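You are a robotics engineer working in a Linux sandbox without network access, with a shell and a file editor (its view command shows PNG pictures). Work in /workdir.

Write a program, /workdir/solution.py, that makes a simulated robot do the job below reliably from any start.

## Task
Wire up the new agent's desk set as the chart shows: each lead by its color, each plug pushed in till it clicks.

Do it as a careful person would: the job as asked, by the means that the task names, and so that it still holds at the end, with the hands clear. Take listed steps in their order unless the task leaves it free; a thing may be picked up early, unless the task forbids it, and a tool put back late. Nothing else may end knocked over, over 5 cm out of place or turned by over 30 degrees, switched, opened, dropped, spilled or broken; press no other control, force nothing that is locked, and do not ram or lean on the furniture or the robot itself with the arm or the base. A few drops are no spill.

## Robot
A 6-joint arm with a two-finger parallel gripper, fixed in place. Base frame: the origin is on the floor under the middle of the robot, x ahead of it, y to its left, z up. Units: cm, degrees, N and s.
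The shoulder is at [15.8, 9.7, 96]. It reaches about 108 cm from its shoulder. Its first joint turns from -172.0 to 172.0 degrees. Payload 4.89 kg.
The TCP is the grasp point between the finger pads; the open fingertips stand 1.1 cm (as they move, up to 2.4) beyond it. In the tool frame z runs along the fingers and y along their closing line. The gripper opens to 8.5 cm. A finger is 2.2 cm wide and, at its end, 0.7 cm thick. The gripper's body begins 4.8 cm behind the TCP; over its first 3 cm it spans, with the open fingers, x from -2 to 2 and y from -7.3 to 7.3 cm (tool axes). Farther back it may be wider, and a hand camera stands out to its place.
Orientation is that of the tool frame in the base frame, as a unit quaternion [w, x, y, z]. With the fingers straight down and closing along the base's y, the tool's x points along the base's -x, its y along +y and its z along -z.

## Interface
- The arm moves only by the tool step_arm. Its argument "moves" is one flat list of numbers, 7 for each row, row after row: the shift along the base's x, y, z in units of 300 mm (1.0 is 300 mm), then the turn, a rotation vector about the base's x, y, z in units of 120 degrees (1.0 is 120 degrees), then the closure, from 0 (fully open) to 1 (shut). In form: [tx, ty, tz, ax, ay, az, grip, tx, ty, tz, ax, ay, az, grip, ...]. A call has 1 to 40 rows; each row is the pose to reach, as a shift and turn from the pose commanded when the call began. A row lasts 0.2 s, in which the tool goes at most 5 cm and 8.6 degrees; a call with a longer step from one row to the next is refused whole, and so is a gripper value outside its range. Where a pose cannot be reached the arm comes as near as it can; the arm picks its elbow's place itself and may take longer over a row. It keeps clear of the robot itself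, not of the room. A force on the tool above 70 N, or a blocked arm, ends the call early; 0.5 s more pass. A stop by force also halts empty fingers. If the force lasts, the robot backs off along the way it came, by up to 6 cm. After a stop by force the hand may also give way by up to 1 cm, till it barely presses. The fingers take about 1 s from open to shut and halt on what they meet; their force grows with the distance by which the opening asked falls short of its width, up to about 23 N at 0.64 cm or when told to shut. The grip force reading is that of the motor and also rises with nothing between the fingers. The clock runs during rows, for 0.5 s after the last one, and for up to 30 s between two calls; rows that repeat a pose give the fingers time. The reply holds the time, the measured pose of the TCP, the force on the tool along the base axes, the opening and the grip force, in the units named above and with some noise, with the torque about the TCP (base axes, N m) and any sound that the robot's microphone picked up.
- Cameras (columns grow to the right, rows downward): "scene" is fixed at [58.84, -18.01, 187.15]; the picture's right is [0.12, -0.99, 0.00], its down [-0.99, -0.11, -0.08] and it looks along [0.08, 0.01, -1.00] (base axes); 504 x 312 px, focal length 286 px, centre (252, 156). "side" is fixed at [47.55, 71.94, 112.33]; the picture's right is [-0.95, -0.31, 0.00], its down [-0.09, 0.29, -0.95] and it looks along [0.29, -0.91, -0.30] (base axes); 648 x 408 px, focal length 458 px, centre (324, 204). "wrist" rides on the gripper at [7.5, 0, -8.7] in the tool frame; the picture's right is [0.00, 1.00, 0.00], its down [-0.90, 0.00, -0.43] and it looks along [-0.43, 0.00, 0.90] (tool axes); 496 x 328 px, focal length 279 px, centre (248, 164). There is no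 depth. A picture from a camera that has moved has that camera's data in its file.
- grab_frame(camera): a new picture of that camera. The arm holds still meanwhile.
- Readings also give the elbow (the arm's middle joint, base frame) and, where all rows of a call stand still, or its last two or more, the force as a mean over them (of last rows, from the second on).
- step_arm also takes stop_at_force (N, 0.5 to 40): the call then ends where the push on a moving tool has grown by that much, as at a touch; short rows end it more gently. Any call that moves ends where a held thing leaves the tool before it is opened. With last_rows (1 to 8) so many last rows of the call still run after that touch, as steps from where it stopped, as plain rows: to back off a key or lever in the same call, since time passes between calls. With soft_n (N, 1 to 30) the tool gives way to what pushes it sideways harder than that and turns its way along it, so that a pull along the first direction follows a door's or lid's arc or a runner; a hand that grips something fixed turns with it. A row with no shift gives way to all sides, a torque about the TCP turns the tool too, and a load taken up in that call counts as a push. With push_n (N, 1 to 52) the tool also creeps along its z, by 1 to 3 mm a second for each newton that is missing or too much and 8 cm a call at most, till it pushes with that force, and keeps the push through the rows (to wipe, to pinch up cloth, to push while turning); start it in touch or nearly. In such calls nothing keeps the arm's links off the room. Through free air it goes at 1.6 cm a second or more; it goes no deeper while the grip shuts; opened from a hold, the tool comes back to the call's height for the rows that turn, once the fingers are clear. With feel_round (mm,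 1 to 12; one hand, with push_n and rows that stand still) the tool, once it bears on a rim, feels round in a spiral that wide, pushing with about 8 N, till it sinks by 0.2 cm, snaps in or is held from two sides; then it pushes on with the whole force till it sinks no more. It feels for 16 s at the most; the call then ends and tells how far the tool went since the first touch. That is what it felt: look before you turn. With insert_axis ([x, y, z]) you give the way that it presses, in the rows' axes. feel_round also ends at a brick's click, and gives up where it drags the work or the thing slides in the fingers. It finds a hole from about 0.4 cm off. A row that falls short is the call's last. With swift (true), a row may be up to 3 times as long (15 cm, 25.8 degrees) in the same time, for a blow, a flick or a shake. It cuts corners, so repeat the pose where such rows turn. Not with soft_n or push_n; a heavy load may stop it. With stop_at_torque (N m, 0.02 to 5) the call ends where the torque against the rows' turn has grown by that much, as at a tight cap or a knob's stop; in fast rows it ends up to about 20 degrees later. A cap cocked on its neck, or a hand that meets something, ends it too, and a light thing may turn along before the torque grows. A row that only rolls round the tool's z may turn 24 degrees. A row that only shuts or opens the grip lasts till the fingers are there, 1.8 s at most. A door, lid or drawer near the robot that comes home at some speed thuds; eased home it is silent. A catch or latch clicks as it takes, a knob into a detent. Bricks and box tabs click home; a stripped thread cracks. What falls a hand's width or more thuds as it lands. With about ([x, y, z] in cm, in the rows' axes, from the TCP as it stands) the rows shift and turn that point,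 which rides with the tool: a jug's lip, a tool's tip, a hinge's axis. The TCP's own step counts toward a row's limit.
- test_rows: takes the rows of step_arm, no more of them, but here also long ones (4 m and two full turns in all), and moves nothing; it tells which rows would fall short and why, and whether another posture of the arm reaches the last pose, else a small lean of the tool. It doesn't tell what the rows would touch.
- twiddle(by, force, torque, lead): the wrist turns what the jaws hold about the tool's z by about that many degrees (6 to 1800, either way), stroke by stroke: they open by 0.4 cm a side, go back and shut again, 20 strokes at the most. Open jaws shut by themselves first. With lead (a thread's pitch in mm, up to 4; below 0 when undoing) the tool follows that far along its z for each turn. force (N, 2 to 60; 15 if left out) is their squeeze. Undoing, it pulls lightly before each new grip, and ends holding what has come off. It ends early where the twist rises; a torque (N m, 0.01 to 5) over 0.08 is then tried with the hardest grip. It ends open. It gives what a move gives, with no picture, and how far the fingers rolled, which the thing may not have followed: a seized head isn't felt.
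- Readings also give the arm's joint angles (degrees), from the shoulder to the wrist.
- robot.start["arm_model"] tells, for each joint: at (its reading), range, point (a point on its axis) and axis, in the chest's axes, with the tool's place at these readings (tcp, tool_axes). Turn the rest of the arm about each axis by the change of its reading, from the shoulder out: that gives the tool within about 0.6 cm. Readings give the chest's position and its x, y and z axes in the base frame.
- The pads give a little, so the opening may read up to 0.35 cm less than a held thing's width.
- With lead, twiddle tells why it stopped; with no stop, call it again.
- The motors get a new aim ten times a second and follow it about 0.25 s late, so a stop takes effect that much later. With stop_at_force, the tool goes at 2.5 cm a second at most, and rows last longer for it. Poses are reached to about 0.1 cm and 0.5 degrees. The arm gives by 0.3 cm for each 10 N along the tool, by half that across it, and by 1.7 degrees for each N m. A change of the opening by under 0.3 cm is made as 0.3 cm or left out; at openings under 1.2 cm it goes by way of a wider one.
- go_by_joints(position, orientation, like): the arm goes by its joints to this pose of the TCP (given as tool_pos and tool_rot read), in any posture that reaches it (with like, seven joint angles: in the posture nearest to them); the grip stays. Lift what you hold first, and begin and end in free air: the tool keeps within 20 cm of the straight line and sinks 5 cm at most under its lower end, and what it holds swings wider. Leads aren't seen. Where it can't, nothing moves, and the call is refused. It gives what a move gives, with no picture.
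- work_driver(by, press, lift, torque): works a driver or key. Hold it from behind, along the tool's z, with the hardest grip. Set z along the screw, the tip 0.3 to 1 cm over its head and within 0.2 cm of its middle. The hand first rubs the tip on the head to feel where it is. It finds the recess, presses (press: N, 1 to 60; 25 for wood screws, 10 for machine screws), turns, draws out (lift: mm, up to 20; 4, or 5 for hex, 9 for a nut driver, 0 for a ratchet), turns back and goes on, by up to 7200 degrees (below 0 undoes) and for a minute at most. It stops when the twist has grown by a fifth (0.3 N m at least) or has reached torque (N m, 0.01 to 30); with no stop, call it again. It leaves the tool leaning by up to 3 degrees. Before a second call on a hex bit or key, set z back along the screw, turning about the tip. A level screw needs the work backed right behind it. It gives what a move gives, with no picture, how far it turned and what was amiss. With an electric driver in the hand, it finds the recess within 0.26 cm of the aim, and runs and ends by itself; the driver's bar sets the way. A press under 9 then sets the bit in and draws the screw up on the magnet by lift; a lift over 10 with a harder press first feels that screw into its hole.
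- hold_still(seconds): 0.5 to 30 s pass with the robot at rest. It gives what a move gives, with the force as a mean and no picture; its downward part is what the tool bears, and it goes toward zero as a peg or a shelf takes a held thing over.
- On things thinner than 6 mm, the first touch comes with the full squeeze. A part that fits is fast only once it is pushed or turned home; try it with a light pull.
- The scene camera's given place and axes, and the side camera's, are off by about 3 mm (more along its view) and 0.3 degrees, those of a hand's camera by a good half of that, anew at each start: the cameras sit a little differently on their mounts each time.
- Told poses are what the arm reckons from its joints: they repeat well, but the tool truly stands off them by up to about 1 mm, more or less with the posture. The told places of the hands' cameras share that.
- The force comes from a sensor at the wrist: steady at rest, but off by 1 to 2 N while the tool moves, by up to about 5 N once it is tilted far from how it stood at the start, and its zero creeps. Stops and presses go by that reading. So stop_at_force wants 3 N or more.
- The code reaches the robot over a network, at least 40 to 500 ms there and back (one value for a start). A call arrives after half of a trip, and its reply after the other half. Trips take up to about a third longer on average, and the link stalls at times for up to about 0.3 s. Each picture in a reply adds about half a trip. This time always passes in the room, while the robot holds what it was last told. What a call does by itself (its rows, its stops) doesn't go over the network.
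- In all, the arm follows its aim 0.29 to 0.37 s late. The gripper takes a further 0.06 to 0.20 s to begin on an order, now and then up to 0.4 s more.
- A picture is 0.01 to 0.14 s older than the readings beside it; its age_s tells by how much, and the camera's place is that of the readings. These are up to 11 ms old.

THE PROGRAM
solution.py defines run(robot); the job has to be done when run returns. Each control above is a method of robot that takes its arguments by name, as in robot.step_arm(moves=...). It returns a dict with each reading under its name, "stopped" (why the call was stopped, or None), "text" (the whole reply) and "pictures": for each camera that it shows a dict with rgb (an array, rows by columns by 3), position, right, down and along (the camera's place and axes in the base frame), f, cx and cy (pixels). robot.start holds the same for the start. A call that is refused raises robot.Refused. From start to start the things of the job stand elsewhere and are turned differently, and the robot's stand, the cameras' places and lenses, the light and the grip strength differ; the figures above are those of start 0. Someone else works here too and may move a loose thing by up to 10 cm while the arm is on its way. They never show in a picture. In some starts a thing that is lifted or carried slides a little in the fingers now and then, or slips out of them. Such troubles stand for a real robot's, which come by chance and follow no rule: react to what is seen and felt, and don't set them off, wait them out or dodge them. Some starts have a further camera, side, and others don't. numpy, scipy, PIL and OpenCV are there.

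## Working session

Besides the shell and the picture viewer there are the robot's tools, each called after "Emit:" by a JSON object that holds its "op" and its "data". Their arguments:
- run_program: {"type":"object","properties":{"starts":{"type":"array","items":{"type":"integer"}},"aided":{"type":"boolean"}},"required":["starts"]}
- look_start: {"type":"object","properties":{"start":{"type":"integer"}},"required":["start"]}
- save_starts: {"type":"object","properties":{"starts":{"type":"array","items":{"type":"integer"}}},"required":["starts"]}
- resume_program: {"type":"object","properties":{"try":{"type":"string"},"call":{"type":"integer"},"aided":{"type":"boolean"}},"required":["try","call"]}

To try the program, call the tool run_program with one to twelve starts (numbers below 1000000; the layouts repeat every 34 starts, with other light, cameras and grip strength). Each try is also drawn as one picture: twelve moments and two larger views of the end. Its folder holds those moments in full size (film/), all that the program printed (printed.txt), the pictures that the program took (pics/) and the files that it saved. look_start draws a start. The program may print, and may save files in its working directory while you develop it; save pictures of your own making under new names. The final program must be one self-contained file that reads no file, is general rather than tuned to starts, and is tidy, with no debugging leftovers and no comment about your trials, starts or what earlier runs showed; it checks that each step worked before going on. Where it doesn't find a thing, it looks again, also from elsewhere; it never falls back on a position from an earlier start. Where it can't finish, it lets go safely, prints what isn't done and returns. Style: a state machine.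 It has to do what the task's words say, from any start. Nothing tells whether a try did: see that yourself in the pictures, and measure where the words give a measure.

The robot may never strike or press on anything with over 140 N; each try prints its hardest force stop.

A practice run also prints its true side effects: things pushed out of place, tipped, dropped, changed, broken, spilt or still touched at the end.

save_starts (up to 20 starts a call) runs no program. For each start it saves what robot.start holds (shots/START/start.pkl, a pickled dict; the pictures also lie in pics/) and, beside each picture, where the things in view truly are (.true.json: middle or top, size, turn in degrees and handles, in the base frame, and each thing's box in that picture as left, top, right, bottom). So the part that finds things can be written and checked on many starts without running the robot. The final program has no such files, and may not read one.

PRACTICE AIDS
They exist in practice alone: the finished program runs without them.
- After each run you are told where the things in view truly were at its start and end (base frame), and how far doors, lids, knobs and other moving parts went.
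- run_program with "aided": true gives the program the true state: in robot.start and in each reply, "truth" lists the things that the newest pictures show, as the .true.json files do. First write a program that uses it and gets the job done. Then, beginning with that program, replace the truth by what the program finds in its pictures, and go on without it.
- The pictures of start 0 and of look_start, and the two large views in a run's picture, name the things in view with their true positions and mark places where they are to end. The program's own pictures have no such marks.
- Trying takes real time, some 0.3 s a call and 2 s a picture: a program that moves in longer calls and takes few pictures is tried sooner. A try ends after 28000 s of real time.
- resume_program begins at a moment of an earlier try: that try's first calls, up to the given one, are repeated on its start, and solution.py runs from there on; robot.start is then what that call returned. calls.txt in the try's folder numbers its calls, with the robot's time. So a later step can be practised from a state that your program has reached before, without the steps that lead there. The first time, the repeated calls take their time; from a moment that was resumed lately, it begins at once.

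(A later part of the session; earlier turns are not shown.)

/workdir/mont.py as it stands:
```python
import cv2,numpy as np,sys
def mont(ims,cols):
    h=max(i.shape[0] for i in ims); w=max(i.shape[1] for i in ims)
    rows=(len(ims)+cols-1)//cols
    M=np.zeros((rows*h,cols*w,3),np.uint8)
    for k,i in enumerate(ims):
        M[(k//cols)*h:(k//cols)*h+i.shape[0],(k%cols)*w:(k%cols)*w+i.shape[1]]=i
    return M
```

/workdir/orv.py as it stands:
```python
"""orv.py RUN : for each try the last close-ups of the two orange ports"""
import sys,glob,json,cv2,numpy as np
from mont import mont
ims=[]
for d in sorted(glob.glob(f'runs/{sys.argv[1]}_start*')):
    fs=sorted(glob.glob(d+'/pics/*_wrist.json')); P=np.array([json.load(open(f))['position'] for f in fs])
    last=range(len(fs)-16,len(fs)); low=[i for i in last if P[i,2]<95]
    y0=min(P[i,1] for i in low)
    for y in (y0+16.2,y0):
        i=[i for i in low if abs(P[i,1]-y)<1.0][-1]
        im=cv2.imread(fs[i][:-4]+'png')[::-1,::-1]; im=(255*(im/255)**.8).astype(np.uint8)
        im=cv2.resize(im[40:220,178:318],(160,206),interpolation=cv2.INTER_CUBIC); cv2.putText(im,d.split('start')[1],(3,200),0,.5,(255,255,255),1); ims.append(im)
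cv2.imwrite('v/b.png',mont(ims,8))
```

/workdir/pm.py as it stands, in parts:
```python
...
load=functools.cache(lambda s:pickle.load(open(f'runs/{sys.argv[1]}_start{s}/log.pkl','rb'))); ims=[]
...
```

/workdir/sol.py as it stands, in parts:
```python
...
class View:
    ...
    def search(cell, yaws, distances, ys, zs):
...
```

```bash
cd /workdir && python ir.py 028 | cut -c1-1500; python orv.py 028
```

```text
56239 t=762 plugged 12  long surveys 0 | #42 ora(-21.2 -20.6 1 f0.93) c1.5 | #78 gre(-20.5 40.1 87 f0.93) CORD
232540 t=1006 plugged 12  long surveys 2 | #34 gre(-20.3 41.2 87 f0.92) CORD | #62 rim x2 | #72 blu(-20.7 5.0 -25 f0.80) CORD | #102 t967 REGRIP after check_ports
243241 t=790 plugged 12  long surveys 0 | #31 rim x1 | #37 rim x1 | #69 gre(-19.3 42.9 82 f0.93) c5.1
297536 t=806 plugged 12  long surveys 0 | #25 rim x1 | #36 pur(-18.2 -33.1 -78 f0.91) c5.4 | #62 blu(-22.3 1.0 8 f0.90) CORD | #78 blu(-16.4 0.0 -5 f0.82) CORD
306139 t=855 plugged 12  long surveys 0 | #43 ora(-20.8 -19.5 6 f0.92) c1.5 | #44 rim x5 | #44 rim x9 | #44 t404 REGRIP after press_home | #44 t408 RECOVER after regrip | #49 ora(-2.8 -35.8 -4 f0.90) c1.7 | #82 rim x2
323872 t=1304 plugged 12  long surveys 15 | #88 yel(-18.6 6.3 -1 f0.78) CORD | #114 gre(-17.1 35.8 167 f0.39) NOT TAKEN | #124 gre(-18.6 38.6 -5 f0.79) CORD | #131 gre(-20.0 40.3 80 f0.90) CORD
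467998 t=1027 plugged 12  long surveys 13 | #104 gre(-18.5 38.6 -5 f0.88) CORD | #111 gre(-19.9 40.3 78 f0.91) CORD | #115 gre(-13.3 33.7 36 f0.89) CORD
588269 t=832 plugged 12  long surveys 8 | #59 blu(-17.9 -4.2 -76 f0.89) c5.2 | #91 gre(-19.7 37.5 4 f0.92) CORD | #114 t807 REGRIP after check_ports
719665 t=1338 plugged 12  long surveys 0 | #48 ora(-21.7 -17.3 91 f0.86) CORD | #65 yel(-18.9 19.0 82 f0.86) CORD | #69 yel(-19.5 16.8 51 f0.89) CORD | #72 yel(-14.5 12.6 33 f0.74) CORD | #72 yel(-14.5 12.6 33 f0.74) GRASPFAIL tipz 0.08 w 2.40  | #77 yel(-14.4 12.7 34 f0.77) c12.9 | #77 stop (-15.81 11.74 3.32) F (-0.40 -2.20 1.80) w 1.52 7.0 the force on the tool c | #77 rear y=12.6 1.20 0.24 fit 0.76 | #78 stop (-18.26 12.21 9.19) F (2.60 -0.70 1.20) w 0.28 7.0 the held thing left the  | #78 t703 LAY_DOWN after carry | #78 POP | #82 yel(-14.2 14.7 39 f0.82) CORD | #82 yel(-14.2 14.7 39 f0.82) GRASPFAIL tipz 0.08 w 2.36  | #97 yel(-14.3 14.6 39 f0.91) CORD | #97 yel(-14.3 14.6 39 f0.91) GRASPFAIL tipz 0.08 w 2.36  | #101 yel(-14.2 14.6 38 f0.92) CORD | #101 yel(-14.2 14.6 38 f0.92) GRASPFAIL tipz 0.08 w 2.36  | #105 yel(-14.2 14.6 39 f0.89) CORD | #105 yel(-14.2 14.6 39 f0.89) GRASPFAIL tipz 0.08 w 2.44  | #110 yel(-14.2 14.7 36 f0.92) CORD | #110 yel(-14.2 14.7 36 f0.92) GRASPFAIL tipz 0.08 w 2.44  | #114 yel(-14.2 14.7 35 f0.92) CORD | #114 yel(-14.2 14.7 35 f0.92) GRASPFAIL tipz 0.08 w 2.36  | #118 yel(-14.3 14.7 34 f0.88) CORD | #118 yel(-14.3 14.7 34 f0.88) GRASPFAIL tipz 0.08 w 2.36  | #130 red(-17.5 13.7 -94 f0.88) c5.4 | #130 rear y=34.2 0.44 0.00 fit 0.94 | #131 t1131 REGRIP after press_home | #138 t1199 REGRIP after check_ports | #138 t1204 RECOVER after regrip | #151 t1280 REGRIP after check_ports | #153 t1299 REGRIP after check_ports | #155 t1318 REGRIP after che
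755318 t=846 plugged 12  long surveys 0 | #64 blu(-19.2 1.5 -27 f0.93) CORD | #77 red(-19.5 25.9 -17 f0.85) CORD
767087 t=864 plugged 12  long surveys 0 | #67 pur(-22.1 -31.3 -91 f0.91) CORD | #75 blu(-13.1 -4.5 71 f0.76) CORD | #78 t764 UNTHREAD after grasp | #79 rim x1
931800 t=855 plugged 12  long surveys 0 | #42 pur(-19.5 -26.8 -23 f0.91) CORD
```

View /workdir/v/b.png

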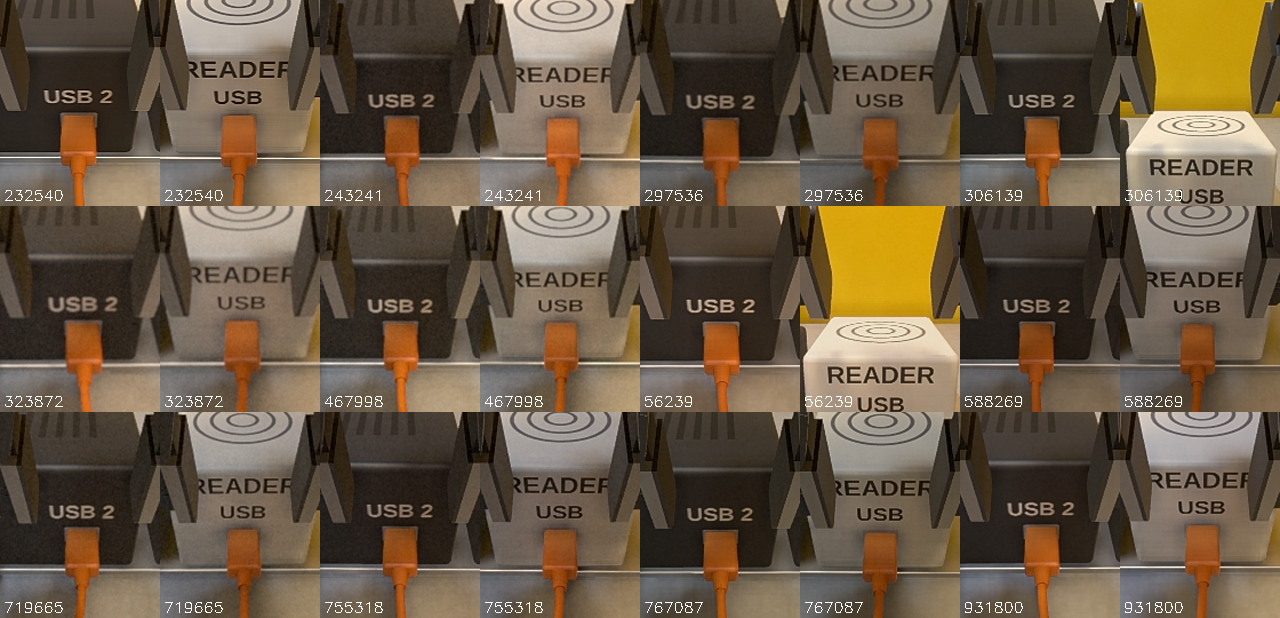

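```bash
cd /workdir && cat pm.py pv.py; grep -n '' runs/028_start719665/printed.txt | sed -n '/#60 /,/#121 /p' | cut -c1-200 | grep -v 'TILT\|choose' | head -120
```

```text
"""pm.py RUN start:n start:n ... central crops of wrist pictures"""
import sys,pickle,cv2,numpy as np,functools
from mont import mont
load=functools.cache(lambda s:pickle.load(open(f'runs/{sys.argv[1]}_start{s}/log.pkl','rb'))); ims=[]
for a in sys.argv[2:]:
    s,k=a.split(':'); l=load(s)[int(k)-1]; im=l['pic']['rgb'][::-1,::-1,::-1]; im=(255*(im/255)**.8).astype(np.uint8)
    if l['tag'] in('carry','check_ports'): im=cv2.resize(im[50:215,166:330],(280,280),interpolation=cv2.INTER_CUBIC)
    elif l['tag']=='inspect': im=im[48:,108:388].copy()
    else: im=np.vstack([cv2.resize(im,(280,185),interpolation=cv2.INTER_AREA),np.zeros((95,280,3),np.uint8)])
    cv2.putText(im,'%s#%s %s'%(s,k,l['tag'][:5]),(3,274),0,.5,(255,255,255),1); ims.append(im)
cv2.imwrite('v/a.png',mont(ims,min(5,len(ims))))
import sys,pickle,cv2,numpy as np
from mont import mont
L=pickle.load(open(f'runs/{sys.argv[1]}/log.pkl','rb')); ims=[]
for k in map(int,sys.argv[2:]):
    l=L[k-1]; im=l['pic']['rgb'][::-1,::-1,::-1].copy(); im=(255*(im/255)**.8).astype(np.uint8)
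    cv2.putText(im,'#%d %s t%.0f'%(k,l['tag'],l['t']),(3,320),0,.5,(255,255,255),1); ims.append(im)
cv2.imwrite('v/a.png',mont(ims,3 if len(ims)>4 else 2))
124:513 #60 inspect [0.1s] yel(-22.5 11.8 -12 f0.90) -> computer LAN grip (-23.38 11.96 2.76 -11.65 18.00) cord=False open 2.7 cost 0.0
125:      fingers 1.3 at z 0.03 -> z 0.06 w 1.48 F (1.27 -0.82 1.35)
126:      fingers 0.0 at z 0.06 -> z 0.06 w 1.48 F (1.30 -0.77 1.41)
127:523 #60 grasp [0.0s] tipz 0.06 w 1.48 
128:      rear y=-8.4 0.08 -0.04 fit 0.94
129:539 #61 carry [0.2s] seat (-2.33 -8.44 5.41 0.00 18.27) w 1.48
130:      call (-4.04 -8.46 5.43) F (-0.00 -0.10 1.40) w 1.48 8.0  
131:      call (-2.94 -8.46 5.38) F (-3.22 0.02 -0.82) w 1.48 13.0  
132:544 #61 find_hole [0.0s] 
133:      call (-2.27 -8.51 5.38) F (-13.30 1.48 -0.66) w 1.48 15.780091638681034  snap
134:      call (-2.29 -8.50 5.36) F (-5.70 1.10 -0.70) w 1.48 None  
135:548 #61 press_home [0.0s] 
136:552 #61 release [0.0s] 
137:556 #62 survey [0.6s] red(-20.9 25.6 64 f0.89) red(-20.4 19.5 100 f0.81) yel(-19.2 17.8 80 f0.56) gre(-14.4 29.3 -15 f0.89) gre(-17.5 22.0 -13 f0.86)
140:568 #65 inspect [0.0s] yel(-18.9 19.0 82 f0.86) -> phone PC grip (-19.60 13.85 2.60 82.38 6.00) cord=True open 1.6 cost 6.1
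141:      call (-19.62 13.84 2.42) F (0.40 0.20 1.50) w 1.64 4.0 stopped in row 8: the force on the tool changed by as much as was aske 
142:      fingers 0.0 at z 0.02 -> z 0.02 w 0.32 F (0.59 0.13 0.92)
143:578 #65 grasp [0.0s] tipz 0.02 w 0.32 
144:581 #65 draw_out [0.0s] 
145:598 #65 lay_down [0.4s] 
146:600 #66 survey [0.6s] red(-21.5 23.7 77 f0.87) red(-14.8 17.3 24 f0.78) yel(-19.2 16.7 49 f0.75) gre(-14.4 29.3 -15 f0.89) gre(-17.6 20.0 -14 f0.85)
150:612 #69 inspect [0.1s] yel(-19.5 16.8 51 f0.89) -> phone PC grip (-22.55 10.38 2.60 120.87 6.00) cord=True open 1.6 cost 5.2
151:      call (-22.53 10.36 2.48) F (-0.30 -0.10 2.00) w 1.64 4.0 stopped in row 7: the force on the tool changed by as much as was aske 
152:      fingers 0.0 at z 0.07 -> z 0.07 w 0.32 F (0.03 -0.05 0.76)
153:623 #69 grasp [0.0s] tipz 0.07 w 0.32 
154:626 #69 draw_out [0.0s] 
155:640 #69 lay_down [0.4s] 
156:644 #70 survey [0.6s] red(-21.5 23.8 77 f0.87) red(-10.7 10.3 -24 f0.80) yel(-14.4 12.4 26 f0.67) gre(-14.4 29.3 -15 f0.88) gre(-17.7 20.0 -17 f0.84)
159:653 #72 inspect [0.0s] yel(-14.5 12.6 33 f0.74) -> phone PC grip (-19.77 8.73 2.60 67.86 6.00) cord=True open 1.6 cost 9.6
160:      call (-19.76 8.71 2.79) F (-0.30 0.10 2.40) w 1.59 4.0 stopped in row 6: the force on the tool changed by as much as was aske 
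161:The grip on the yellow lead did not hold; trying anew.
162:      fingers 2.4 at z 0.27 -> z 0.24 w 2.36 F (-0.65 0.38 2.07)
163:663 #72 grasp [0.0s] tipz 0.08 w 2.40 FAILED
164:670 #74 survey [1.1s] red(-21.4 23.8 77 f0.87) red(-10.5 10.8 -24 f0.87) yel(-14.3 12.4 27 f0.67) gre(-14.4 29.3 -15 f0.89) gre(-17.6 20.0 -17 f0.83)
168:682 #77 inspect [0.0s] yel(-14.4 12.7 34 f0.77) -> phone PC grip (-15.71 11.84 3.14 33.92 18.00) cord=False open 2.7 cost 12.9
169:      fingers 1.3 at z 0.56 -> z 0.61 w 1.52 F (0.20 -0.35 3.02)
170:      fingers 0.0 at z 0.61 -> z 0.60 w 1.48 F (0.12 0.08 3.71)
171:693 #77 grasp [0.0s] tipz 0.60 w 1.48 
172:      call (-15.81 11.74 3.32) F (-0.40 -2.20 1.80) w 1.52 7.0 stopped in row 1: the force on the tool changed by as much as was aske 
173:      rear y=12.6 1.20 0.24 fit 0.76
174:694 #78 carry [0.2s] seat (-3.08 9.00 5.95 0.00 18.05) w 1.52
175:      call (-18.26 12.21 9.19) F (2.60 -0.70 1.20) w 0.28 7.0 stopped in row 5: the held thing left the tool; the commanded pose is  
176:703 #78 lay_down [0.4s] 
177:      call (-19.51 1.89 24.62) F (0.80 1.00 0.30) w 8.53 None  pop
178:709 #80 survey [1.2s] red(-21.5 23.9 78 f0.87) red(-11.9 14.0 14 f0.80) yel(-14.2 14.5 41 f0.80) gre(-14.4 29.3 -15 f0.89) gre(-17.6 20.0 -17 f0.83)
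181:718 #82 inspect [0.0s] yel(-14.2 14.7 39 f0.82) -> phone PC grip (-17.40 12.06 2.60 39.28 6.00) cord=True open 1.6 cost 13.3
182:      call (-17.35 12.10 2.80) F (0.10 -0.00 2.30) w 1.56 4.0 stopped in row 6: the force on the tool changed by as much as was aske 
183:The grip on the yellow lead did not hold; trying anew.
184:      fingers 2.4 at z 0.28 -> z 0.29 w 2.36 F (0.18 0.07 1.58)
185:727 #82 grasp [0.0s] tipz 0.08 w 2.36 FAILED
186:734 #84 survey [1.1s] red(-21.4 23.9 77 f0.87) red(-11.7 12.5 -2 f0.75) yel(-14.2 14.5 40 f0.86) gre(-14.4 29.3 -15 f0.89) gre(-17.6 20.0 -17 f0.83)
189:742 #86 inspect [0.1s] gre(-14.4 29.3 -15 f0.93) -> headset amp PHONE grip (-15.21 29.50 2.76 -15.14 18.00) cord=False open 2.3 cost 0.0
190:      fingers 0.9 at z 0.13 -> z 0.15 w 1.08 F (0.68 -0.09 1.54)
191:      fingers 0.0 at z 0.15 -> z 0.15 w 1.08 F (0.71 -0.09 1.44)
192:752 #86 grasp [0.0s] tipz 0.15 w 1.08 
193:      rear y=28.8 0.08 0.00 fit 0.96
194:762 #87 carry [0.2s] seat (-2.37 28.80 5.59 0.00 17.62) w 1.08
195:      call (-4.22 28.80 5.61) F (0.50 0.20 0.90) w 1.08 8.0  
196:      call (-3.00 28.83 5.53) F (-2.40 -0.44 0.18) w 1.08 13.0  
197:768 #87 find_hole [0.0s] 
198:      call (-2.32 28.84 5.56) F (-12.91 -0.65 1.06) w 1.08 16.09951699650002  snap
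199:      call (-2.33 28.84 5.55) F (-6.40 -0.30 -0.50) w 1.08 None  
200:771 #87 press_home [0.0s] 
201:775 #87 release [0.0s] 
202:782 #89 survey [1.4s] red(-21.4 23.8 78 f0.85) red(-11.7 12.5 -1 f0.75) yel(-14.2 14.5 39 f0.86) gre(-20.4 16.9 -68 f0.86)
206:795 #92 inspect [0.0s] gre(-20.6 16.9 -68 f0.90) -> phone AMP grip (-20.90 17.66 2.76 -67.80 18.00) cord=False open 2.3 cost 0.0
207:      fingers 0.9 at z 0.11 -> z 0.10 w 1.08 F (0.36 -0.59 1.30)
208:      fingers 0.0 at z 0.10 -> z 0.10 w 1.08 F (0.15 -0.82 0.97)
209:805 #92 grasp [0.0s] tipz 0.10 w 1.08 
210:      rear y=21.0 0.20 -0.04 fit 0.96
211:816 #93 carry [0.2s] seat (-2.47 21.04 5.42 0.00 20.83) w 1.12
212:      call (-4.43 21.08 5.38) F (0.20 -0.30 0.70) w 1.08 8.0  
213:      call (-3.12 21.05 5.44) F (-4.14 -0.18 1.30) w 1.08 13.0  
214:821 #93 find_hole [0.0s] 
215:      call (-2.47 21.08 5.47) F (-12.85 -1.15 2.43) w 1.08 14.660091958730924  snap
216:      call (-2.48 21.08 5.45) F (-5.40 -1.40 1.00) w 1.08 None  
217:825 #93 press_home [0.0s] 
218:829 #93 release [0.0s] 
219:835 #95 survey [1.0s] red(-21.4 23.8 77 f0.85) red(-11.7 12.5 -0 f0.74) yel(-14.2 14.5 39 f0.86)
222:844 #97 inspect [0.0s] yel(-14.3 14.6 39 f0.91) -> phone PC grip (-18.76 11.16 2.60 33.87 6.00) cord=True open 1.6 cost 14.0
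223:      call (-18.70 11.09 2.78) F (0.70 0.30 2.10) w 1.56 4.0 stopped in row 6: the force on the tool changed by as much as was aske 
224:The grip on the yellow lead did not hold; trying anew.
225:      fingers 2.4 at z 0.26 -> z 0.21 w 2.36 F (0.21 0.29 1.29)
226:853 #97 grasp [0.0s] tipz 0.08 w 2.36 FAILED
227:860 #99 survey [1.0s] red(-21.4 23.7 77 f0.86) red(-11.9 12.1 -6 f0.76) yel(-14.2 14.5 39 f0.87)
230:869 #101 inspect [0.0s] yel(-14.2 14.6 38 f0.92) -> phone PC grip (-19.04 9.27 2.60 93.42 6.00) cord=True open 1.6 cost 11.4
231:      call (-19.03 9.24 2.80) F (0.30 0.20 1.40) w 1.56 4.0 stopped in row 5: the force on the tool changed by as much as was aske 
232:The grip on the yellow lead did not hold; trying anew.
233:      fingers 2.4 at z 0.27 -> z 0.26 w 2.36 F (0.33 0.23 1.01)
234:879 #101 grasp [0.0s] tipz 0.08 w 2.36 FAILED
235:887 #103 survey [1.1s] red(-21.5 23.8 76 f0.86) red(-11.9 12.1 -5 f0.77) yel(-14.2 14.5 39 f0.86)
238:896 #105 inspect [0.0s] yel(-14.2 14.6 39 f0.89) -> phone PC grip (-18.74 11.23 2.60 33.54 6.00) cord=True open 1.6 cost 14.4
239:      call (-18.72 11.21 2.76) F (0.10 0.20 2.90) w 1.64 4.0 stopped in row 6: the force on the tool changed by as much as was aske 
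240:The grip on the yellow lead did not hold; trying anew.
241:      fingers 2.4 at z 0.24 -> z 0.25 w 2.44 F (0.35 0.02 1.66)
242:905 #105 grasp [0.0s] tipz 0.08 w 2.44 FAILED
243:911 #107 survey [1.2s] red(-21.4 23.7 75 f0.85) red(-12.2 12.0 -9 f0.77) yel(-14.2 14.5 37 f0.85)
247:924 #110 inspect [0.1s] yel(-14.2 14.7 36 f0.92) -> phone PC grip (-19.27 9.44 2.60 86.03 6.00) cord=True open 1.6 cost 16.1
248:      call (-19.17 9.44 2.78) F (-0.20 0.00 2.20) w 1.64 4.0 stopped in row 6: the force on the tool changed by as much as was aske 
249:The grip on the yellow lead did not hold; trying anew.
250:      fingers 2.4 at z 0.26 -> z 0.26 w 2.44 F (0.01 -0.14 1.64)
251:934 #110 grasp [0.0s] tipz 0.08 w 2.44 FAILED
252:942 #112 survey [1.3s] red(-21.5 23.7 73 f0.85) red(-12.2 11.9 -9 f0.76) yel(-14.2 14.5 36 f0.84)
255:951 #114 inspect [0.1s] yel(-14.2 14.7 35 f0.92) -> phone PC grip (-17.61 12.26 2.60 35.42 6.00) cord=True open 1.6 cost 16.8
256:      call (-17.59 12.26 3.04) F (0.10 -0.10 1.40) w 1.56 4.0 stopped in row 4: the force on the tool changed by as much as was aske 
257:The grip on the yellow lead did not hold; trying anew.
258:      fingers 2.4 at z 0.51 -> z 0.52 w 2.36 F (0.01 -0.13 1.29)
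259:959 #114 grasp [0.0s] tipz 0.08 w 2.36 FAILED
260:966 #116 survey [1.2s] red(-21.4 23.8 73 f0.85) red(-12.3 11.9 -10 f0.77) yel(-14.2 14.6 34 f0.84)
263:975 #118 inspect [0.1s] yel(-14.3 14.7 34 f0.88) -> phone PC grip (-18.99 11.48 2.60 34.20 6.00) cord=True open 1.6 cost 18.6
264:      call (-18.96 11.48 2.78) F (0.30 0.70 1.80) w 1.56 4.0 stopped in row 7: the force on the tool changed by as much as was aske 
265:The grip on the yellow lead did not hold; trying anew.
266:      fingers 2.4 at z 0.26 -> z 0.28 w 2.36 F (0.75 0.26 1.30)
267:984 #118 grasp [0.0s] tipz 0.08 w 2.36 FAILED
268:991 #120 survey [1.3s] red(-21.5 23.8 73 f0.85) red(-12.6 11.9 -11 f0.76) yel(-14.3 14.7 34 f0.83)
270:      call (-23.66 10.29 2.34) F (-0.30 -0.60 1.10) w 0.0 4.0 stopped in row 8: the force on the tool changed by as much as was aske 
271:1011 #120 make_room [0.0s] red(-21.5 23.8 73 f0.85) red(-12.6 11.9 -11 f0.76) end (-38.07 7.12) survey
272:1017 #122 survey [1.4s] red(-21.1 9.0 4 f0.87) red(-26.5 18.9 33 f0.66) yel(-18.3 12.9 30 f0.84)
275:1026 #124 inspect [0.1s] red(-26.5 18.9 34 f0.93) -> recorder AUDIO grip (-27.18 18.42 2.76 33.83 18.00) cord=False open 2.3 cost 0.0
276:      fingers 0.9 at z 0.06 -> z 0.07 w 1.12 F (0.08 -0.13 1.13)
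```

```bash
cd /workdir && python pv.py 028_start719665 61 63 66 69 72 77 79 82 97
```

```text
(no output)
```

View /workdir/v/a.png

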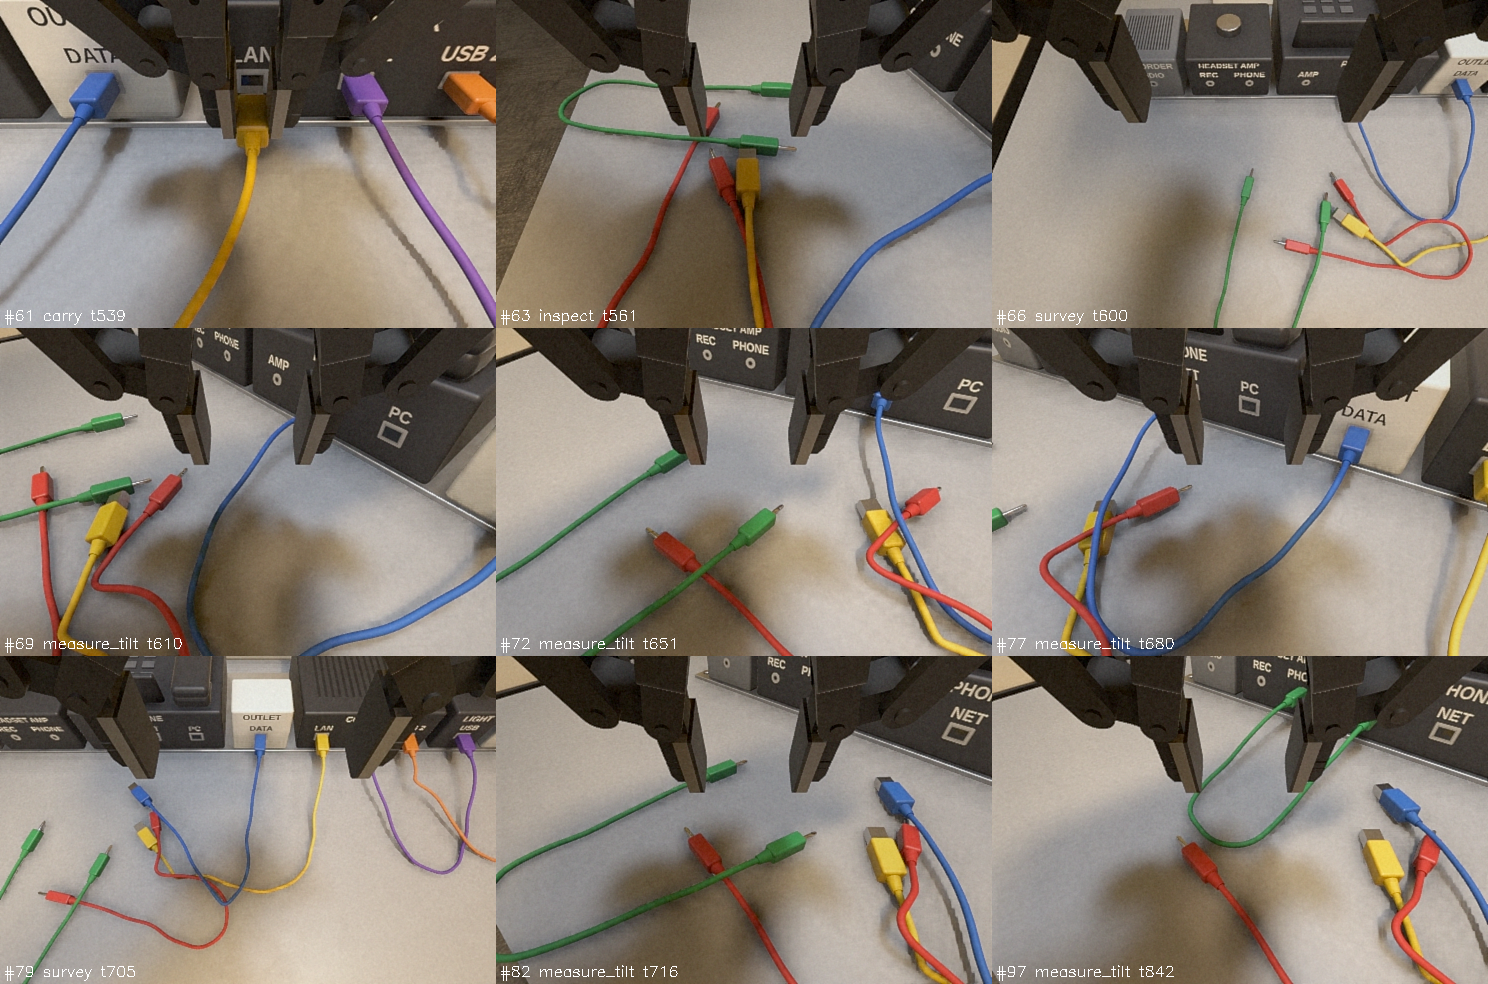

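```bash
cd /workdir && for r in runs/0{09,10,11,12,13,14,18,27,28}_*; do grep -n -A4 ' [57].0 stopped' $r/printed.txt | grep -v 'fingers\|rear' | sed 's/the force on the tool changed by as much as was aske/FORCE/; s/stopped in //' | cut -c1-130 | sed "s|^|${r#runs/} |" | sed 's/_start/:/' ; done | grep -A2 ' 7.0 row' | head -100
```

```text
009:12 90:      call (-7.33 -20.77 8.76) F (-0.70 0.00 -0.30) w 0.0 7.0 row 6: the held thing left the tool; the commanded pose is  
009:12 91-388 #51 carry [0.0s] seat (-2.36 -14.50 5.66 0.00 18.14) w 0.00
009:12 92-391 #51 recover [0.0s] 
--
012:47 183:      call (-21.92 -10.03 8.69) F (1.30 2.70 0.70) w 0.28 7.0 row 12: the force on the tool changed by as much as was ask 
012:47 184-640 #66 lay_down [0.4s] 
012:47 185-643 #67 survey [0.3s] blu(-22.2 -13.4 -63 f0.81)
--
012:49 102:      call (-11.33 -33.21 8.86) F (-0.20 -0.30 -0.80) w 0.0 7.0 row 8: the held thing left the tool; the commanded pose is  
012:49 103-364 #43 carry [0.0s] seat (-2.37 -36.70 5.69 0.00 18.20) w 0.00
012:49 104-367 #43 recover [0.0s] 
--
014:69 150:      call (-17.41 5.38 8.72) F (-0.10 0.20 0.40) w 0.0 7.0 row 6: the held thing left the tool; the commanded pose is  
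014:69 151-584 #80 carry [0.0s] seat (-2.30 15.00 5.49 0.00 17.87) w 0.00
014:69 152-588 #80 recover [0.0s] 
--
027:467998 232:      call (-19.47 34.89 3.49) F (-0.90 -0.60 0.00) w 0.32 7.0 row 2: FORCE pop
027:467998 233-940 #112 lay_down [0.4s] 
027:467998 234-943 #113 survey [0.3s] gre(-16.6 38.1 55 f0.85)
--
027:56239 215:      call (-19.53 35.77 3.19) F (1.70 -0.20 0.00) w 0.27 7.0 row 1: FORCE 
027:56239 216-722 #81 lay_down [0.5s] 
027:56239 217-      call (-19.13 30.03 23.91) F (0.30 -0.50 -1.10) w 8.53 None  pop
--
028:719665 172:      call (-15.81 11.74 3.32) F (-0.40 -2.20 1.80) w 1.52 7.0 row 1: FORCE 
028:719665 174-694 #78 carry [0.2s] seat (-3.08 9.00 5.95 0.00 18.05) w 1.52
028:719665 175:      call (-18.26 12.21 9.19) F (2.60 -0.70 1.20) w 0.28 7.0 row 5: the held thing left the tool; the commanded pose is  
028:719665 176-703 #78 lay_down [0.4s] 
028:719665 177-      call (-19.51 1.89 24.62) F (0.80 1.00 0.30) w 8.53 None  pop
```

```bash
cd /workdir && cat > t18.py <<'EOF'
import glob,re,numpy as np
rows=[]
for r in sorted(glob.glob('runs/0*_start*')):
    if r[5:8] not in('012','013','014','018','027','028'): continue
    L=open(r+'/printed.txt').read().split('\n'); g=None; st=0
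    for l in L:
        m=re.search(r'inspect .*? (\w+)\((\S+) (\S+) (\S+) f.*grip \((\S+) (\S+) \S+ (\S+) (\S+)\) cord=(\w+)',l)
        if m:
            if st==1 and g and m[1]==g[0]:
                rel=(g[6]-g[3]+180)%360-180; d=np.hypot(g[1]-g[4],g[2]-g[5])
                rows.append((rel,float(m[4]),d,g[3],float(m[2]),float(m[3])-g[2],m[9]=='True',r[5:],g[0]))
            st=0; g=(m[1],*map(float,m.groups()[1:8])) if m[9]=='True' else None
        elif ' lay_down ' in l and g: st=1
rows.sort()
for x in rows: print('rel %4.0f after %4.0f d %4.1f before %4.0f x %5.1f dy %5.1f %s'%x[:7][:7], x[8], end=' | ' if rows.index(x)%2==0 else '\n')
a=np.array([x[:4] for x in rows]); print(); print(np.linalg.lstsq(np.c_[a[:,0],a[:,3],np.ones(len(a))],a[:,1],rcond=None)[0], len(a), np.mean([x[6] for x in rows]))
EOF
python t18.py
```

```text
rel  -30 after  -55 d  4.1 before    1 x -21.9 dy   1.6 False blu | rel  -30 after  -57 d  4.1 before    0 x -21.8 dy   0.9 False blu
rel  -25 after  -50 d  4.1 before   -5 x -19.9 dy   4.3 False blu | rel   -5 after  -54 d  4.1 before  -37 x  -7.2 dy   1.0 False red
rel   -5 after  -41 d  4.1 before  -77 x -14.7 dy  -0.8 False red | rel   -5 after  -45 d  4.1 before  -68 x -20.9 dy   0.4 False pur
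rel   -5 after   -8 d  4.6 before  -27 x -20.1 dy   4.6 False blu | rel   -5 after   -4 d  4.1 before   -1 x -20.9 dy   2.6 False blu
rel   -0 after   64 d  4.1 before   71 x -23.3 dy  -0.2 False blu | rel   -0 after   48 d  4.1 before   61 x -18.2 dy  -1.5 False yel
rel   -0 after   62 d  4.1 before   71 x -15.4 dy   4.5 False blu | rel   -0 after   62 d  4.1 before   60 x -15.6 dy  -0.4 True yel
rel   -0 after   48 d  4.2 before   90 x -13.8 dy   2.4 False gre | rel   -0 after   46 d  5.2 before   87 x -14.5 dy   0.2 False gre
rel   -0 after   55 d  4.1 before   62 x -16.4 dy  -0.8 True yel | rel   -0 after   -1 d  4.6 before   15 x -21.0 dy  -4.2 False yel
rel   -0 after   60 d  4.2 before   60 x -14.2 dy  -1.0 True yel | rel   -0 after  -61 d  4.2 before  -91 x -23.0 dy  -4.5 False pur
rel   -0 after  -65 d  8.2 before  -91 x -22.2 dy   7.3 False blu | rel   -0 after   -3 d  5.6 before  -69 x  -8.8 dy   5.8 False blu
rel   -0 after   48 d  4.2 before   85 x -14.0 dy   2.1 False ora | rel   -0 after   -4 d  5.6 before    2 x -21.5 dy  -5.1 False gre
rel   -0 after   33 d  6.7 before   62 x  -7.1 dy  -4.8 False ora | rel   -0 after   12 d  4.2 before   33 x -10.1 dy  -1.5 False pur
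rel   -0 after    1 d  4.1 before   -5 x -21.0 dy   6.7 False blu | rel   -0 after   48 d  4.6 before   81 x -18.0 dy  -1.5 True yel
rel   -0 after  -47 d  4.2 before  -88 x -11.7 dy   2.0 True pur | rel   -0 after    2 d  4.2 before   23 x -20.9 dy  -3.2 False gre
rel   -0 after   -1 d  4.6 before  -27 x -21.0 dy   3.4 False pur | rel   -0 after   59 d  4.1 before  102 x -21.3 dy  -1.6 False red
rel    0 after   54 d  4.2 before   84 x -15.5 dy   0.3 False yel | rel    0 after   53 d  4.2 before   71 x -13.7 dy   4.2 False blu
rel    0 after   59 d  4.1 before   43 x -17.8 dy  -2.4 False gre | rel    0 after  -39 d  4.2 before  -47 x -11.7 dy   2.8 False pur
rel    0 after   39 d  6.2 before   87 x -13.3 dy  -2.0 False gre | rel    0 after    0 d  4.2 before  -23 x -21.0 dy   4.3 False pur
rel    0 after   -4 d  5.6 before  -28 x -20.0 dy   3.9 False pur | rel    0 after   61 d  4.2 before   55 x -18.2 dy  -0.2 True yel
rel    0 after    0 d  4.2 before    6 x -21.0 dy   8.2 False pur | rel    0 after   -3 d  4.2 before   -4 x  -2.6 dy   1.3 False pur
rel    0 after   31 d  5.2 before   74 x -16.9 dy  -4.1 False yel | rel    0 after    0 d  4.1 before   -4 x  -2.5 dy   2.2 False pur
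rel    0 after   63 d  4.2 before  100 x -24.1 dy  -3.0 False red | rel    0 after   42 d  5.7 before   82 x -13.5 dy  -0.9 False gre
rel    0 after    0 d  4.1 before  -13 x -21.0 dy   2.0 False blu | rel    0 after  -46 d  4.2 before  -91 x -13.7 dy   1.0 False pur
rel    0 after   -0 d  4.1 before   20 x -21.0 dy  -4.6 False ora | rel    0 after   -0 d  4.2 before   -2 x -21.1 dy  -2.7 False yel
rel    0 after   34 d  4.2 before   82 x -14.6 dy   0.4 False gre | rel    0 after   57 d  4.1 before   71 x -15.5 dy   3.8 False blu
rel    0 after   43 d  4.2 before   72 x -16.2 dy  -2.2 False yel | rel    0 after   52 d  5.2 before   81 x -19.8 dy  -1.8 True yel
rel    0 after   43 d  5.1 before   87 x -14.7 dy   0.5 True gre | rel    0 after  -52 d  7.2 before  -78 x -18.7 dy   5.0 False pur
rel    0 after    0 d  4.2 before  -23 x -21.0 dy   4.3 False pur | rel    0 after    0 d  4.1 before  -17 x -20.9 dy   4.3 False red
rel    0 after   34 d  4.7 before   91 x -21.6 dy   0.2 False ora | rel    0 after   51 d  5.2 before   82 x -19.5 dy  -2.2 True yel
rel    0 after  -52 d  4.2 before  -86 x -14.0 dy   0.8 False pur | rel    0 after    1 d  4.6 before    6 x -21.1 dy   8.1 False pur
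rel    0 after    0 d  4.2 before   21 x -21.0 dy  -4.1 False gre | rel    0 after   47 d  5.1 before   87 x -14.9 dy   0.1 False gre
rel    0 after   50 d  5.1 before   83 x -19.1 dy  -2.0 False yel | rel    0 after    1 d  4.2 before   -9 x -20.0 dy   3.4 False blu
rel    0 after   -1 d  4.2 before   -1 x -21.1 dy  -2.9 False yel | rel    5 after   37 d  4.2 before   36 x -14.5 dy  -2.5 False gre
rel    5 after   51 d  5.2 before   80 x -16.1 dy  -0.1 False gre | rel    5 after    0 d  4.6 before   -5 x -21.3 dy  -5.8 False gre
rel    5 after   -3 d  5.6 before   -5 x -21.6 dy  -5.9 False gre | rel    5 after   54 d  4.2 before   44 x -16.7 dy  -2.2 True gre
rel    5 after   40 d  6.2 before   81 x -12.9 dy  -2.5 False gre | rel    5 after   49 d  5.6 before   80 x -15.7 dy  -0.5 False gre
rel    5 after   -2 d  5.6 before   -3 x -21.5 dy  -6.1 False gre | rel    5 after  -28 d  7.1 before  -78 x -12.8 dy   4.4 False blu
rel    5 after   34 d  4.2 before   54 x -14.2 dy  -4.0 False gre | rel    5 after   -2 d  4.7 before   -5 x -21.5 dy  -5.9 False gre
rel    5 after   36 d  5.6 before   78 x -13.3 dy  -6.6 True gre | rel   10 after   44 d  4.7 before   72 x -14.8 dy   0.2 True gre
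rel   10 after    3 d  7.2 before   71 x -13.9 dy  -5.9 False yel | rel   15 after   41 d  4.7 before   74 x -18.6 dy  -3.7 False gre
rel   25 after   43 d  5.1 before   61 x -15.9 dy  -4.3 False gre | rel   35 after   57 d  4.0 before    4 x -21.9 dy  -4.4 False gre
rel   55 after   -6 d  7.1 before   48 x -12.9 dy  -9.5 False yel | rel   65 after   29 d  7.7 before   52 x -12.4 dy  -3.6 True yel
rel   70 after   33 d  7.1 before   51 x -14.5 dy  -4.2 True yel | 
[ 0.29594418  0.57253316 -0.10932582] 85 0.16470588235294117
```

```bash
cd /workdir && sed -n '/#43 inspect/,/#51 /p' runs/028_start306139/printed.txt | sed 's/the force on the tool changed by as much as was aske/FORCE/; s/stopped in //' | cut -c1-150 | grep -v ' 8.0  $' | head -70; grep sight_ports runs/028_start306139/printed.txt; python pm.py 028 306139:42 306139:44 306139:45 306139:48 306139:50 $(python - <<'EOF'
import pickle
for s in (306139,56239):
    L=pickle.load(open(f'runs/028_start{s}/log.pkl','rb'))
    print(*[f'{s}:{i+1}' for i,l in enumerate(L) if l['tag']=='check_ports' and l['pose'][1]<-34][-1:],end=' ')
EOF
)
```

```text
305 #43 inspect [0.1s] ora(-20.8 -19.5 6 f0.92) -> reader USB grip (-22.35 -19.63 2.56 6.04 48.00) cord=False open 2.9 cost 1.5
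      fingers 1.5 at z 0.14 -> z 0.14 w 1.72 F (-1.12 1.08 0.14)
      fingers 0.0 at z 0.14 -> z 0.15 w 1.72 F (-1.16 1.10 0.17)
315 #43 grasp [0.0s] tipz 0.15 w 1.72 
      rear y=-36.6 0.19 0.04 fit 0.92
330 #44 carry [0.2s] seat (-3.08 -36.74 5.44 0.00 47.82) w 1.72
      call (-3.85 -36.81 5.50) F (-2.00 1.40 -1.00) w 1.72 13.0 row 11: the force on the tool changed by as much as was ask 
      call (-4.56 -36.70 5.49) F (-0.80 1.10 -0.90) w 1.72 None  
      call (-3.88 -36.82 5.31) F (-1.30 1.20 -0.50) w 1.68 13.0 row 11: the force on the tool changed by as much as was ask 
      call (-4.56 -36.69 5.23) F (-0.80 0.60 -1.10) w 1.68 None  
      call (-3.76 -36.76 5.62) F (-2.20 1.50 -1.10) w 1.68 13.0 row 12: the force on the tool changed by as much as was ask 
      call (-4.52 -36.76 5.62) F (-0.70 0.90 -0.70) w 1.68 None  
      call (-3.90 -36.84 5.04) F (-2.60 1.10 -1.30) w 1.68 13.0 row 12: the force on the tool changed by as much as was ask 
      call (-4.51 -36.69 5.05) F (-0.60 1.20 -1.10) w 1.68 None  
      call (-3.62 -36.77 5.81) F (-13.00 4.97 -2.71) w 1.68 13.0 row 14: the force on the tool changed by as much as was ask 
358 #44 find_hole [0.0s] 
      call (-3.64 -36.77 5.81) F (-2.77 1.25 -1.39) w 1.68 None  
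      call (-3.61 -36.80 5.81) F (-3.10 1.60 -1.20) w 1.68 17.329761890084907 row 7: FORCE 
      call (-3.61 -36.81 5.82) F (-4.22 1.45 -0.44) w 1.68 None  
      call (-3.53 -36.81 5.82) F (-3.30 2.20 1.10) w 1.72 20.879625942365212 row 8: FORCE 
      call (-3.56 -36.78 5.81) F (-3.48 -0.04 -0.77) w 1.72 None  
      call (-4.51 -36.74 5.80) F (-0.60 1.30 -1.00) w 1.72 25.0  
368 #44 press_home [0.0s] 
      call (-3.86 -36.66 5.48) F (-2.30 1.50 -0.90) w 1.68 13.0 row 10: the force on the tool changed by as much as was ask 
      call (-4.35 -36.59 5.44) F (-0.80 1.00 -1.00) w 1.68 None  
      call (-3.86 -36.98 5.47) F (-1.90 1.20 -0.90) w 1.68 13.0 row 10: the force on the tool changed by as much as was ask 
      call (-4.39 -36.88 5.40) F (-0.90 1.20 -0.90) w 1.68 None  
      call (-3.82 -36.84 4.84) F (-2.70 1.30 -1.00) w 1.68 13.0 row 11: the force on the tool changed by as much as was ask 
      call (-4.39 -36.75 4.79) F (-1.10 0.90 -0.90) w 1.68 None  
      call (-3.85 -36.89 4.59) F (-2.50 1.10 -1.30) w 1.68 13.0 row 10: the force on the tool changed by as much as was ask 
      call (-4.28 -36.80 4.66) F (-0.80 1.00 -0.90) w 1.68 None  
      call (-3.55 -36.78 5.92) F (-11.49 4.49 -2.72) w 1.68 13.0  
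392 #44 find_hole [0.0s] 
      call (-3.56 -36.78 5.94) F (-3.10 1.20 -2.20) w 1.68 8.407685624484925 row 4: FORCE 
      call (-3.57 -36.75 5.92) F (-4.26 1.50 -2.70) w 1.68 None  
      call (-3.51 -36.79 6.08) F (-3.10 2.30 0.10) w 1.68 20.639728211357834 row 8: FORCE 
      call (-3.53 -36.79 6.07) F (-2.66 2.15 0.97) w 1.68 None  
399 #44 press_home [0.0s] 
The plug in the reader USB port is not surely home; pressing it again.
      call (-3.44 -36.75 6.06) F (-1.29 1.22 -0.43) w 3.69 None  
      call (-3.68 -36.71 4.89) F (-0.60 1.30 -0.30) w 3.69 5.0  
      call (-3.68 -36.71 4.90) F (-0.77 1.28 -0.35) w 0.0 None  
      fingers 0.0 at z 2.45 -> z 2.46 w 0.00 F (-0.77 1.28 -0.35)
404 #44 regrip [0.0s] 
The orange lead has slipped out of the fingers; looking for it.
408 #44 recover [0.0s] 
417 #47 survey [1.4s] red(-11.4 20.2 3 f0.83) red(-11.1 14.2 5 f0.83) ora(-20.0 -15.4 89 f0.86) ora(-2.8 -35.8 -4 f0.85) gre(-8.7 35.0 8 f0.87) gre(-9
417 #47 choose [0.6s] ora(-2.8 -35.8 -4 f0.85) -> reader USB then inspect
      TILT 0.7 lift 0.09 (-2.94 -35.83) ['ora(-2.8 -35.8 -4 f0.90)', 'ora(-2.7 -35.9 -4 f0.83)'] None
428 #49 inspect [0.1s] ora(-2.8 -35.8 -4 f0.90) -> reader USB grip (-4.75 -35.71 2.56 -3.83 48.00) cord=False open 2.9 cost 1.7
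      fingers 1.5 at z 0.10 -> z 0.10 w 1.72 F (-0.78 1.02 -0.68)
      fingers 0.0 at z 0.10 -> z 0.11 w 1.68 F (-0.87 1.30 -0.49)
438 #49 grasp [0.0s] tipz 0.11 w 1.68 
      rear y=-36.7 0.19 0.04 fit 0.88
444 #50 carry [0.2s] seat (-3.47 -36.61 5.41 0.00 47.44) w 1.68
      call (-3.89 -36.72 5.48) F (-9.88 3.01 -0.53) w 1.68 13.0  
448 #50 find_hole [0.0s] 
      call (-3.35 -36.73 5.46) F (-14.03 4.71 0.15) w 1.68 10.018761897163206  snap
      call (-3.36 -36.72 5.44) F (-7.50 1.89 -0.50) w 1.68 None  
452 #50 press_home [0.0s] 
455 #50 release [0.0s] 
464 #53 survey [1.7s] red(-11.5 20.2 4 f0.83) red(-11.1 14.2 5 f0.82) ora(-19.9 -15.5 88 f0.87) gre(-8.7 35.0 9 f0.87) gre(-9.6 40.9 9 f0.80) blu(-19.
464 #53 choose [0.6s] ora(-19.9 -15.5 88 f0.87) -> computer USB 2 then inspect
      TILT 1.1 lift -0.07 (-19.92 -15.30) ['ora(-19.9 -15.3 89 f0.89)', 'ora(-20.0 -15.3 88 f0.87)'] None
474 #55 inspect [0.1s] ora(-19.9 -15.3 89 f0.89) -> computer USB 2 grip (-19.94 -16.20 2.76 88.85 18.00) cord=False open 2.9 cost 0.0
      fingers 1.5 at z 0.12 -> z 0.13 w 1.68 F (0.33 0.28 0.55)
      fingers 0.0 at z 0.13 -> z 0.13 w 1.68 F (0.32 0.30 0.47)
483 #55 grasp [0.0s] tipz 0.13 w 1.68 
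      rear y=-20.4 0.04 -0.04 fit 0.95
494 #56 carry [0.2s] seat (-2.42 -20.45 5.63 0.00 17.98) w 1.72
22 #8 sight_ports [0.4s] (81.60 -35.55 74.16) -0.04 mount (0.12 0.18 0.00)[18, 18, 25, 48]
```

View /workdir/v/a.png

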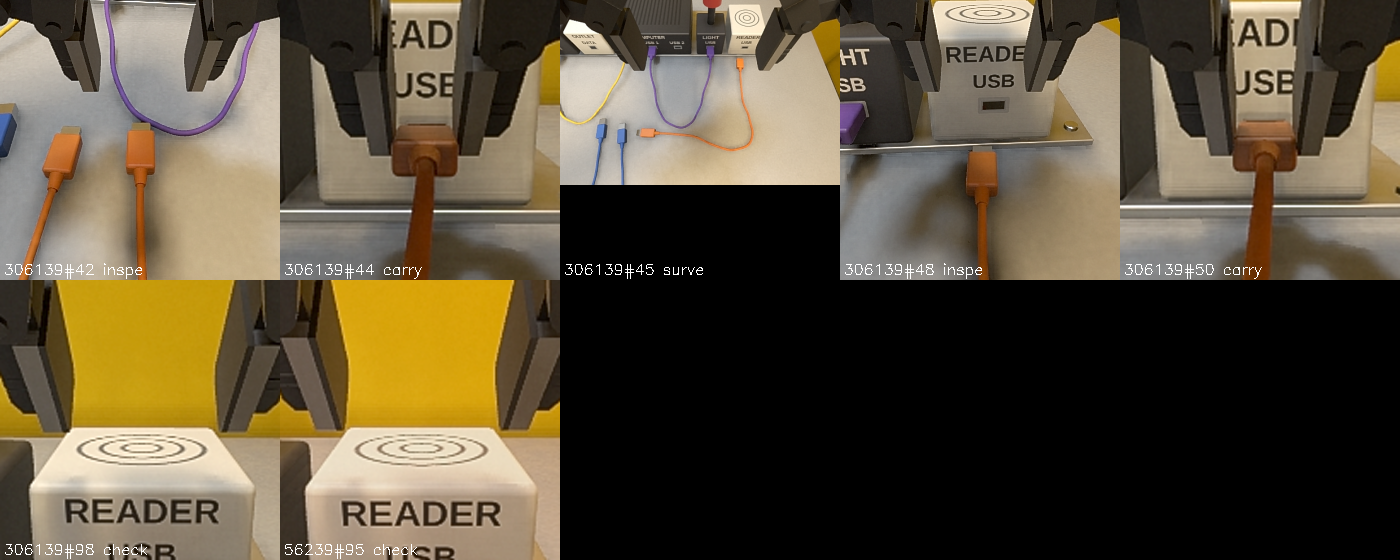

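```bash
cd /workdir && grep -B4 '#43 inspect' runs/028_start306139/printed.txt | cut -c1-170; python - <<'EOF'
import pickle,cv2,numpy as np
from mont import mont
ims=[]
for s,k in ((306139,98),(56239,95)):
    l=pickle.load(open(f'runs/028_start{s}/log.pkl','rb'))[k-1]; im=l['pic']['rgb'][::-1,::-1,::-1]; ims.append(cv2.resize(im[168:,148:348],(400,320),interpolation=cv2.INTER_CUBIC))
L=pickle.load(open(f'runs/028_start306139/log.pkl','rb'))
for k in (44,50):
    im=L[k-1]['pic']['rgb'][::-1,::-1,::-1]; ims.append(cv2.resize((255*(im[90:170,198:298]/255)**.6).astype(np.uint8),(400,320),interpolation=cv2.INTER_CUBIC))
cv2.imwrite('v/a.png',mont(ims,4))
EOF
```

```text
287 #38 release [0.0s] 
296 #41 survey [1.5s] red(-11.5 20.2 4 f0.83) red(-11.1 14.2 5 f0.82) ora(-20.8 -19.5 7 f0.87) ora(-21.7 -15.0 3 f0.83) gre(-8.7 35.0 9 f0.88) gre(-9.6 41.0 8 f0.82) blu(
296 #41 choose [0.5s] ora(-20.8 -19.5 7 f0.87) -> reader USB then inspect
      TILT -0.6 lift -0.01 (-20.79 -19.46) ['ora(-20.8 -19.5 6 f0.92)', 'ora(-20.7 -19.4 6 f0.85)'] None
305 #43 inspect [0.1s] ora(-20.8 -19.5 6 f0.92) -> reader USB grip (-22.35 -19.63 2.56 6.04 48.00) cord=False open 2.9 cost 1.5
```

View /workdir/v/a.png

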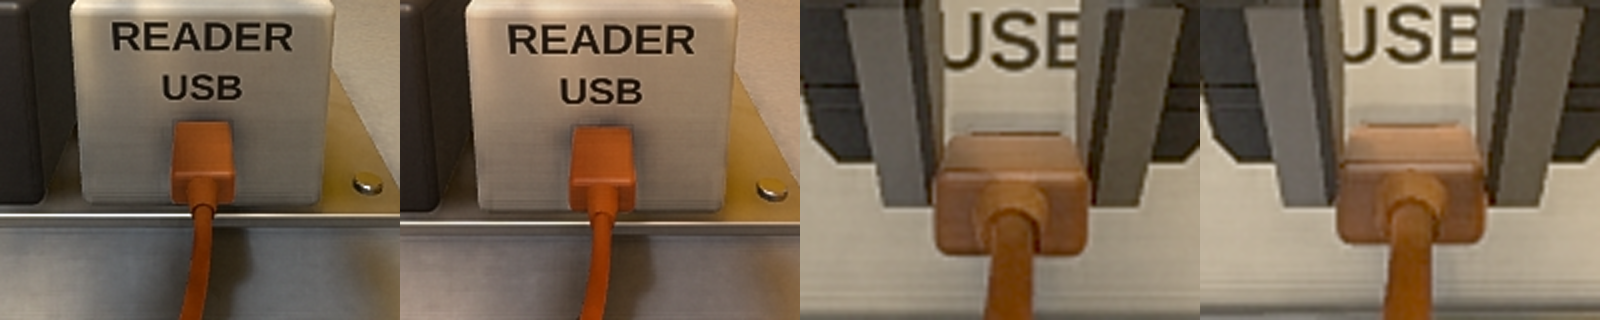

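```bash
cd /workdir && cat > t19.py <<'EOF'
import glob,re,collections
C=collections.defaultdict(collections.Counter); odd=[]
for r in sorted(glob.glob('runs/0*_start*')):
    if r[5:8] not in('014','018','027','028'): continue
    n=0; seat=None; first=True
    for l in open(r+'/printed.txt'):
        m=re.search(r'carry .*seat \((\S+) (\S+) (\S+) \S+ (\S+)\)',l)
        if m: seat=list(map(float,m.groups())); n=0; first=True
        if ' 13.0 stopped' in l: n+=1
        if ' find_hole ' in l and first:
            first=False; y=seat[1]; k='audio' if y>20 else 'net' if y>-10 else 'usb'
            C[k,'steep' if seat[3]>30 else 'flat'][n]+=1
            if n>1: odd.append((r[5:],round(y),seat[3],n))
for k in sorted(C): print(k,sorted(C[k].items()))
print(odd)
EOF
python t19.py
```

```text
('audio', 'flat') [(0, 190), (1, 1), (2, 1), (4, 1)]
('audio', 'steep') [(0, 1)]
('net', 'flat') [(0, 190), (1, 2), (2, 1)]
('usb', 'flat') [(0, 176), (1, 17), (2, 1)]
('usb', 'steep') [(0, 3), (1, 2), (2, 1), (5, 1)]
[('018_start504411', 34, 17.81, 4), ('018_start56239', 15, 17.76, 2), ('018_start571339', -37, 47.91, 2), ('028_start232540', -28, 17.91, 2), ('028_start306139', -37, 47.82, 5), ('028_start306139', 21, 18.31, 2)]
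```

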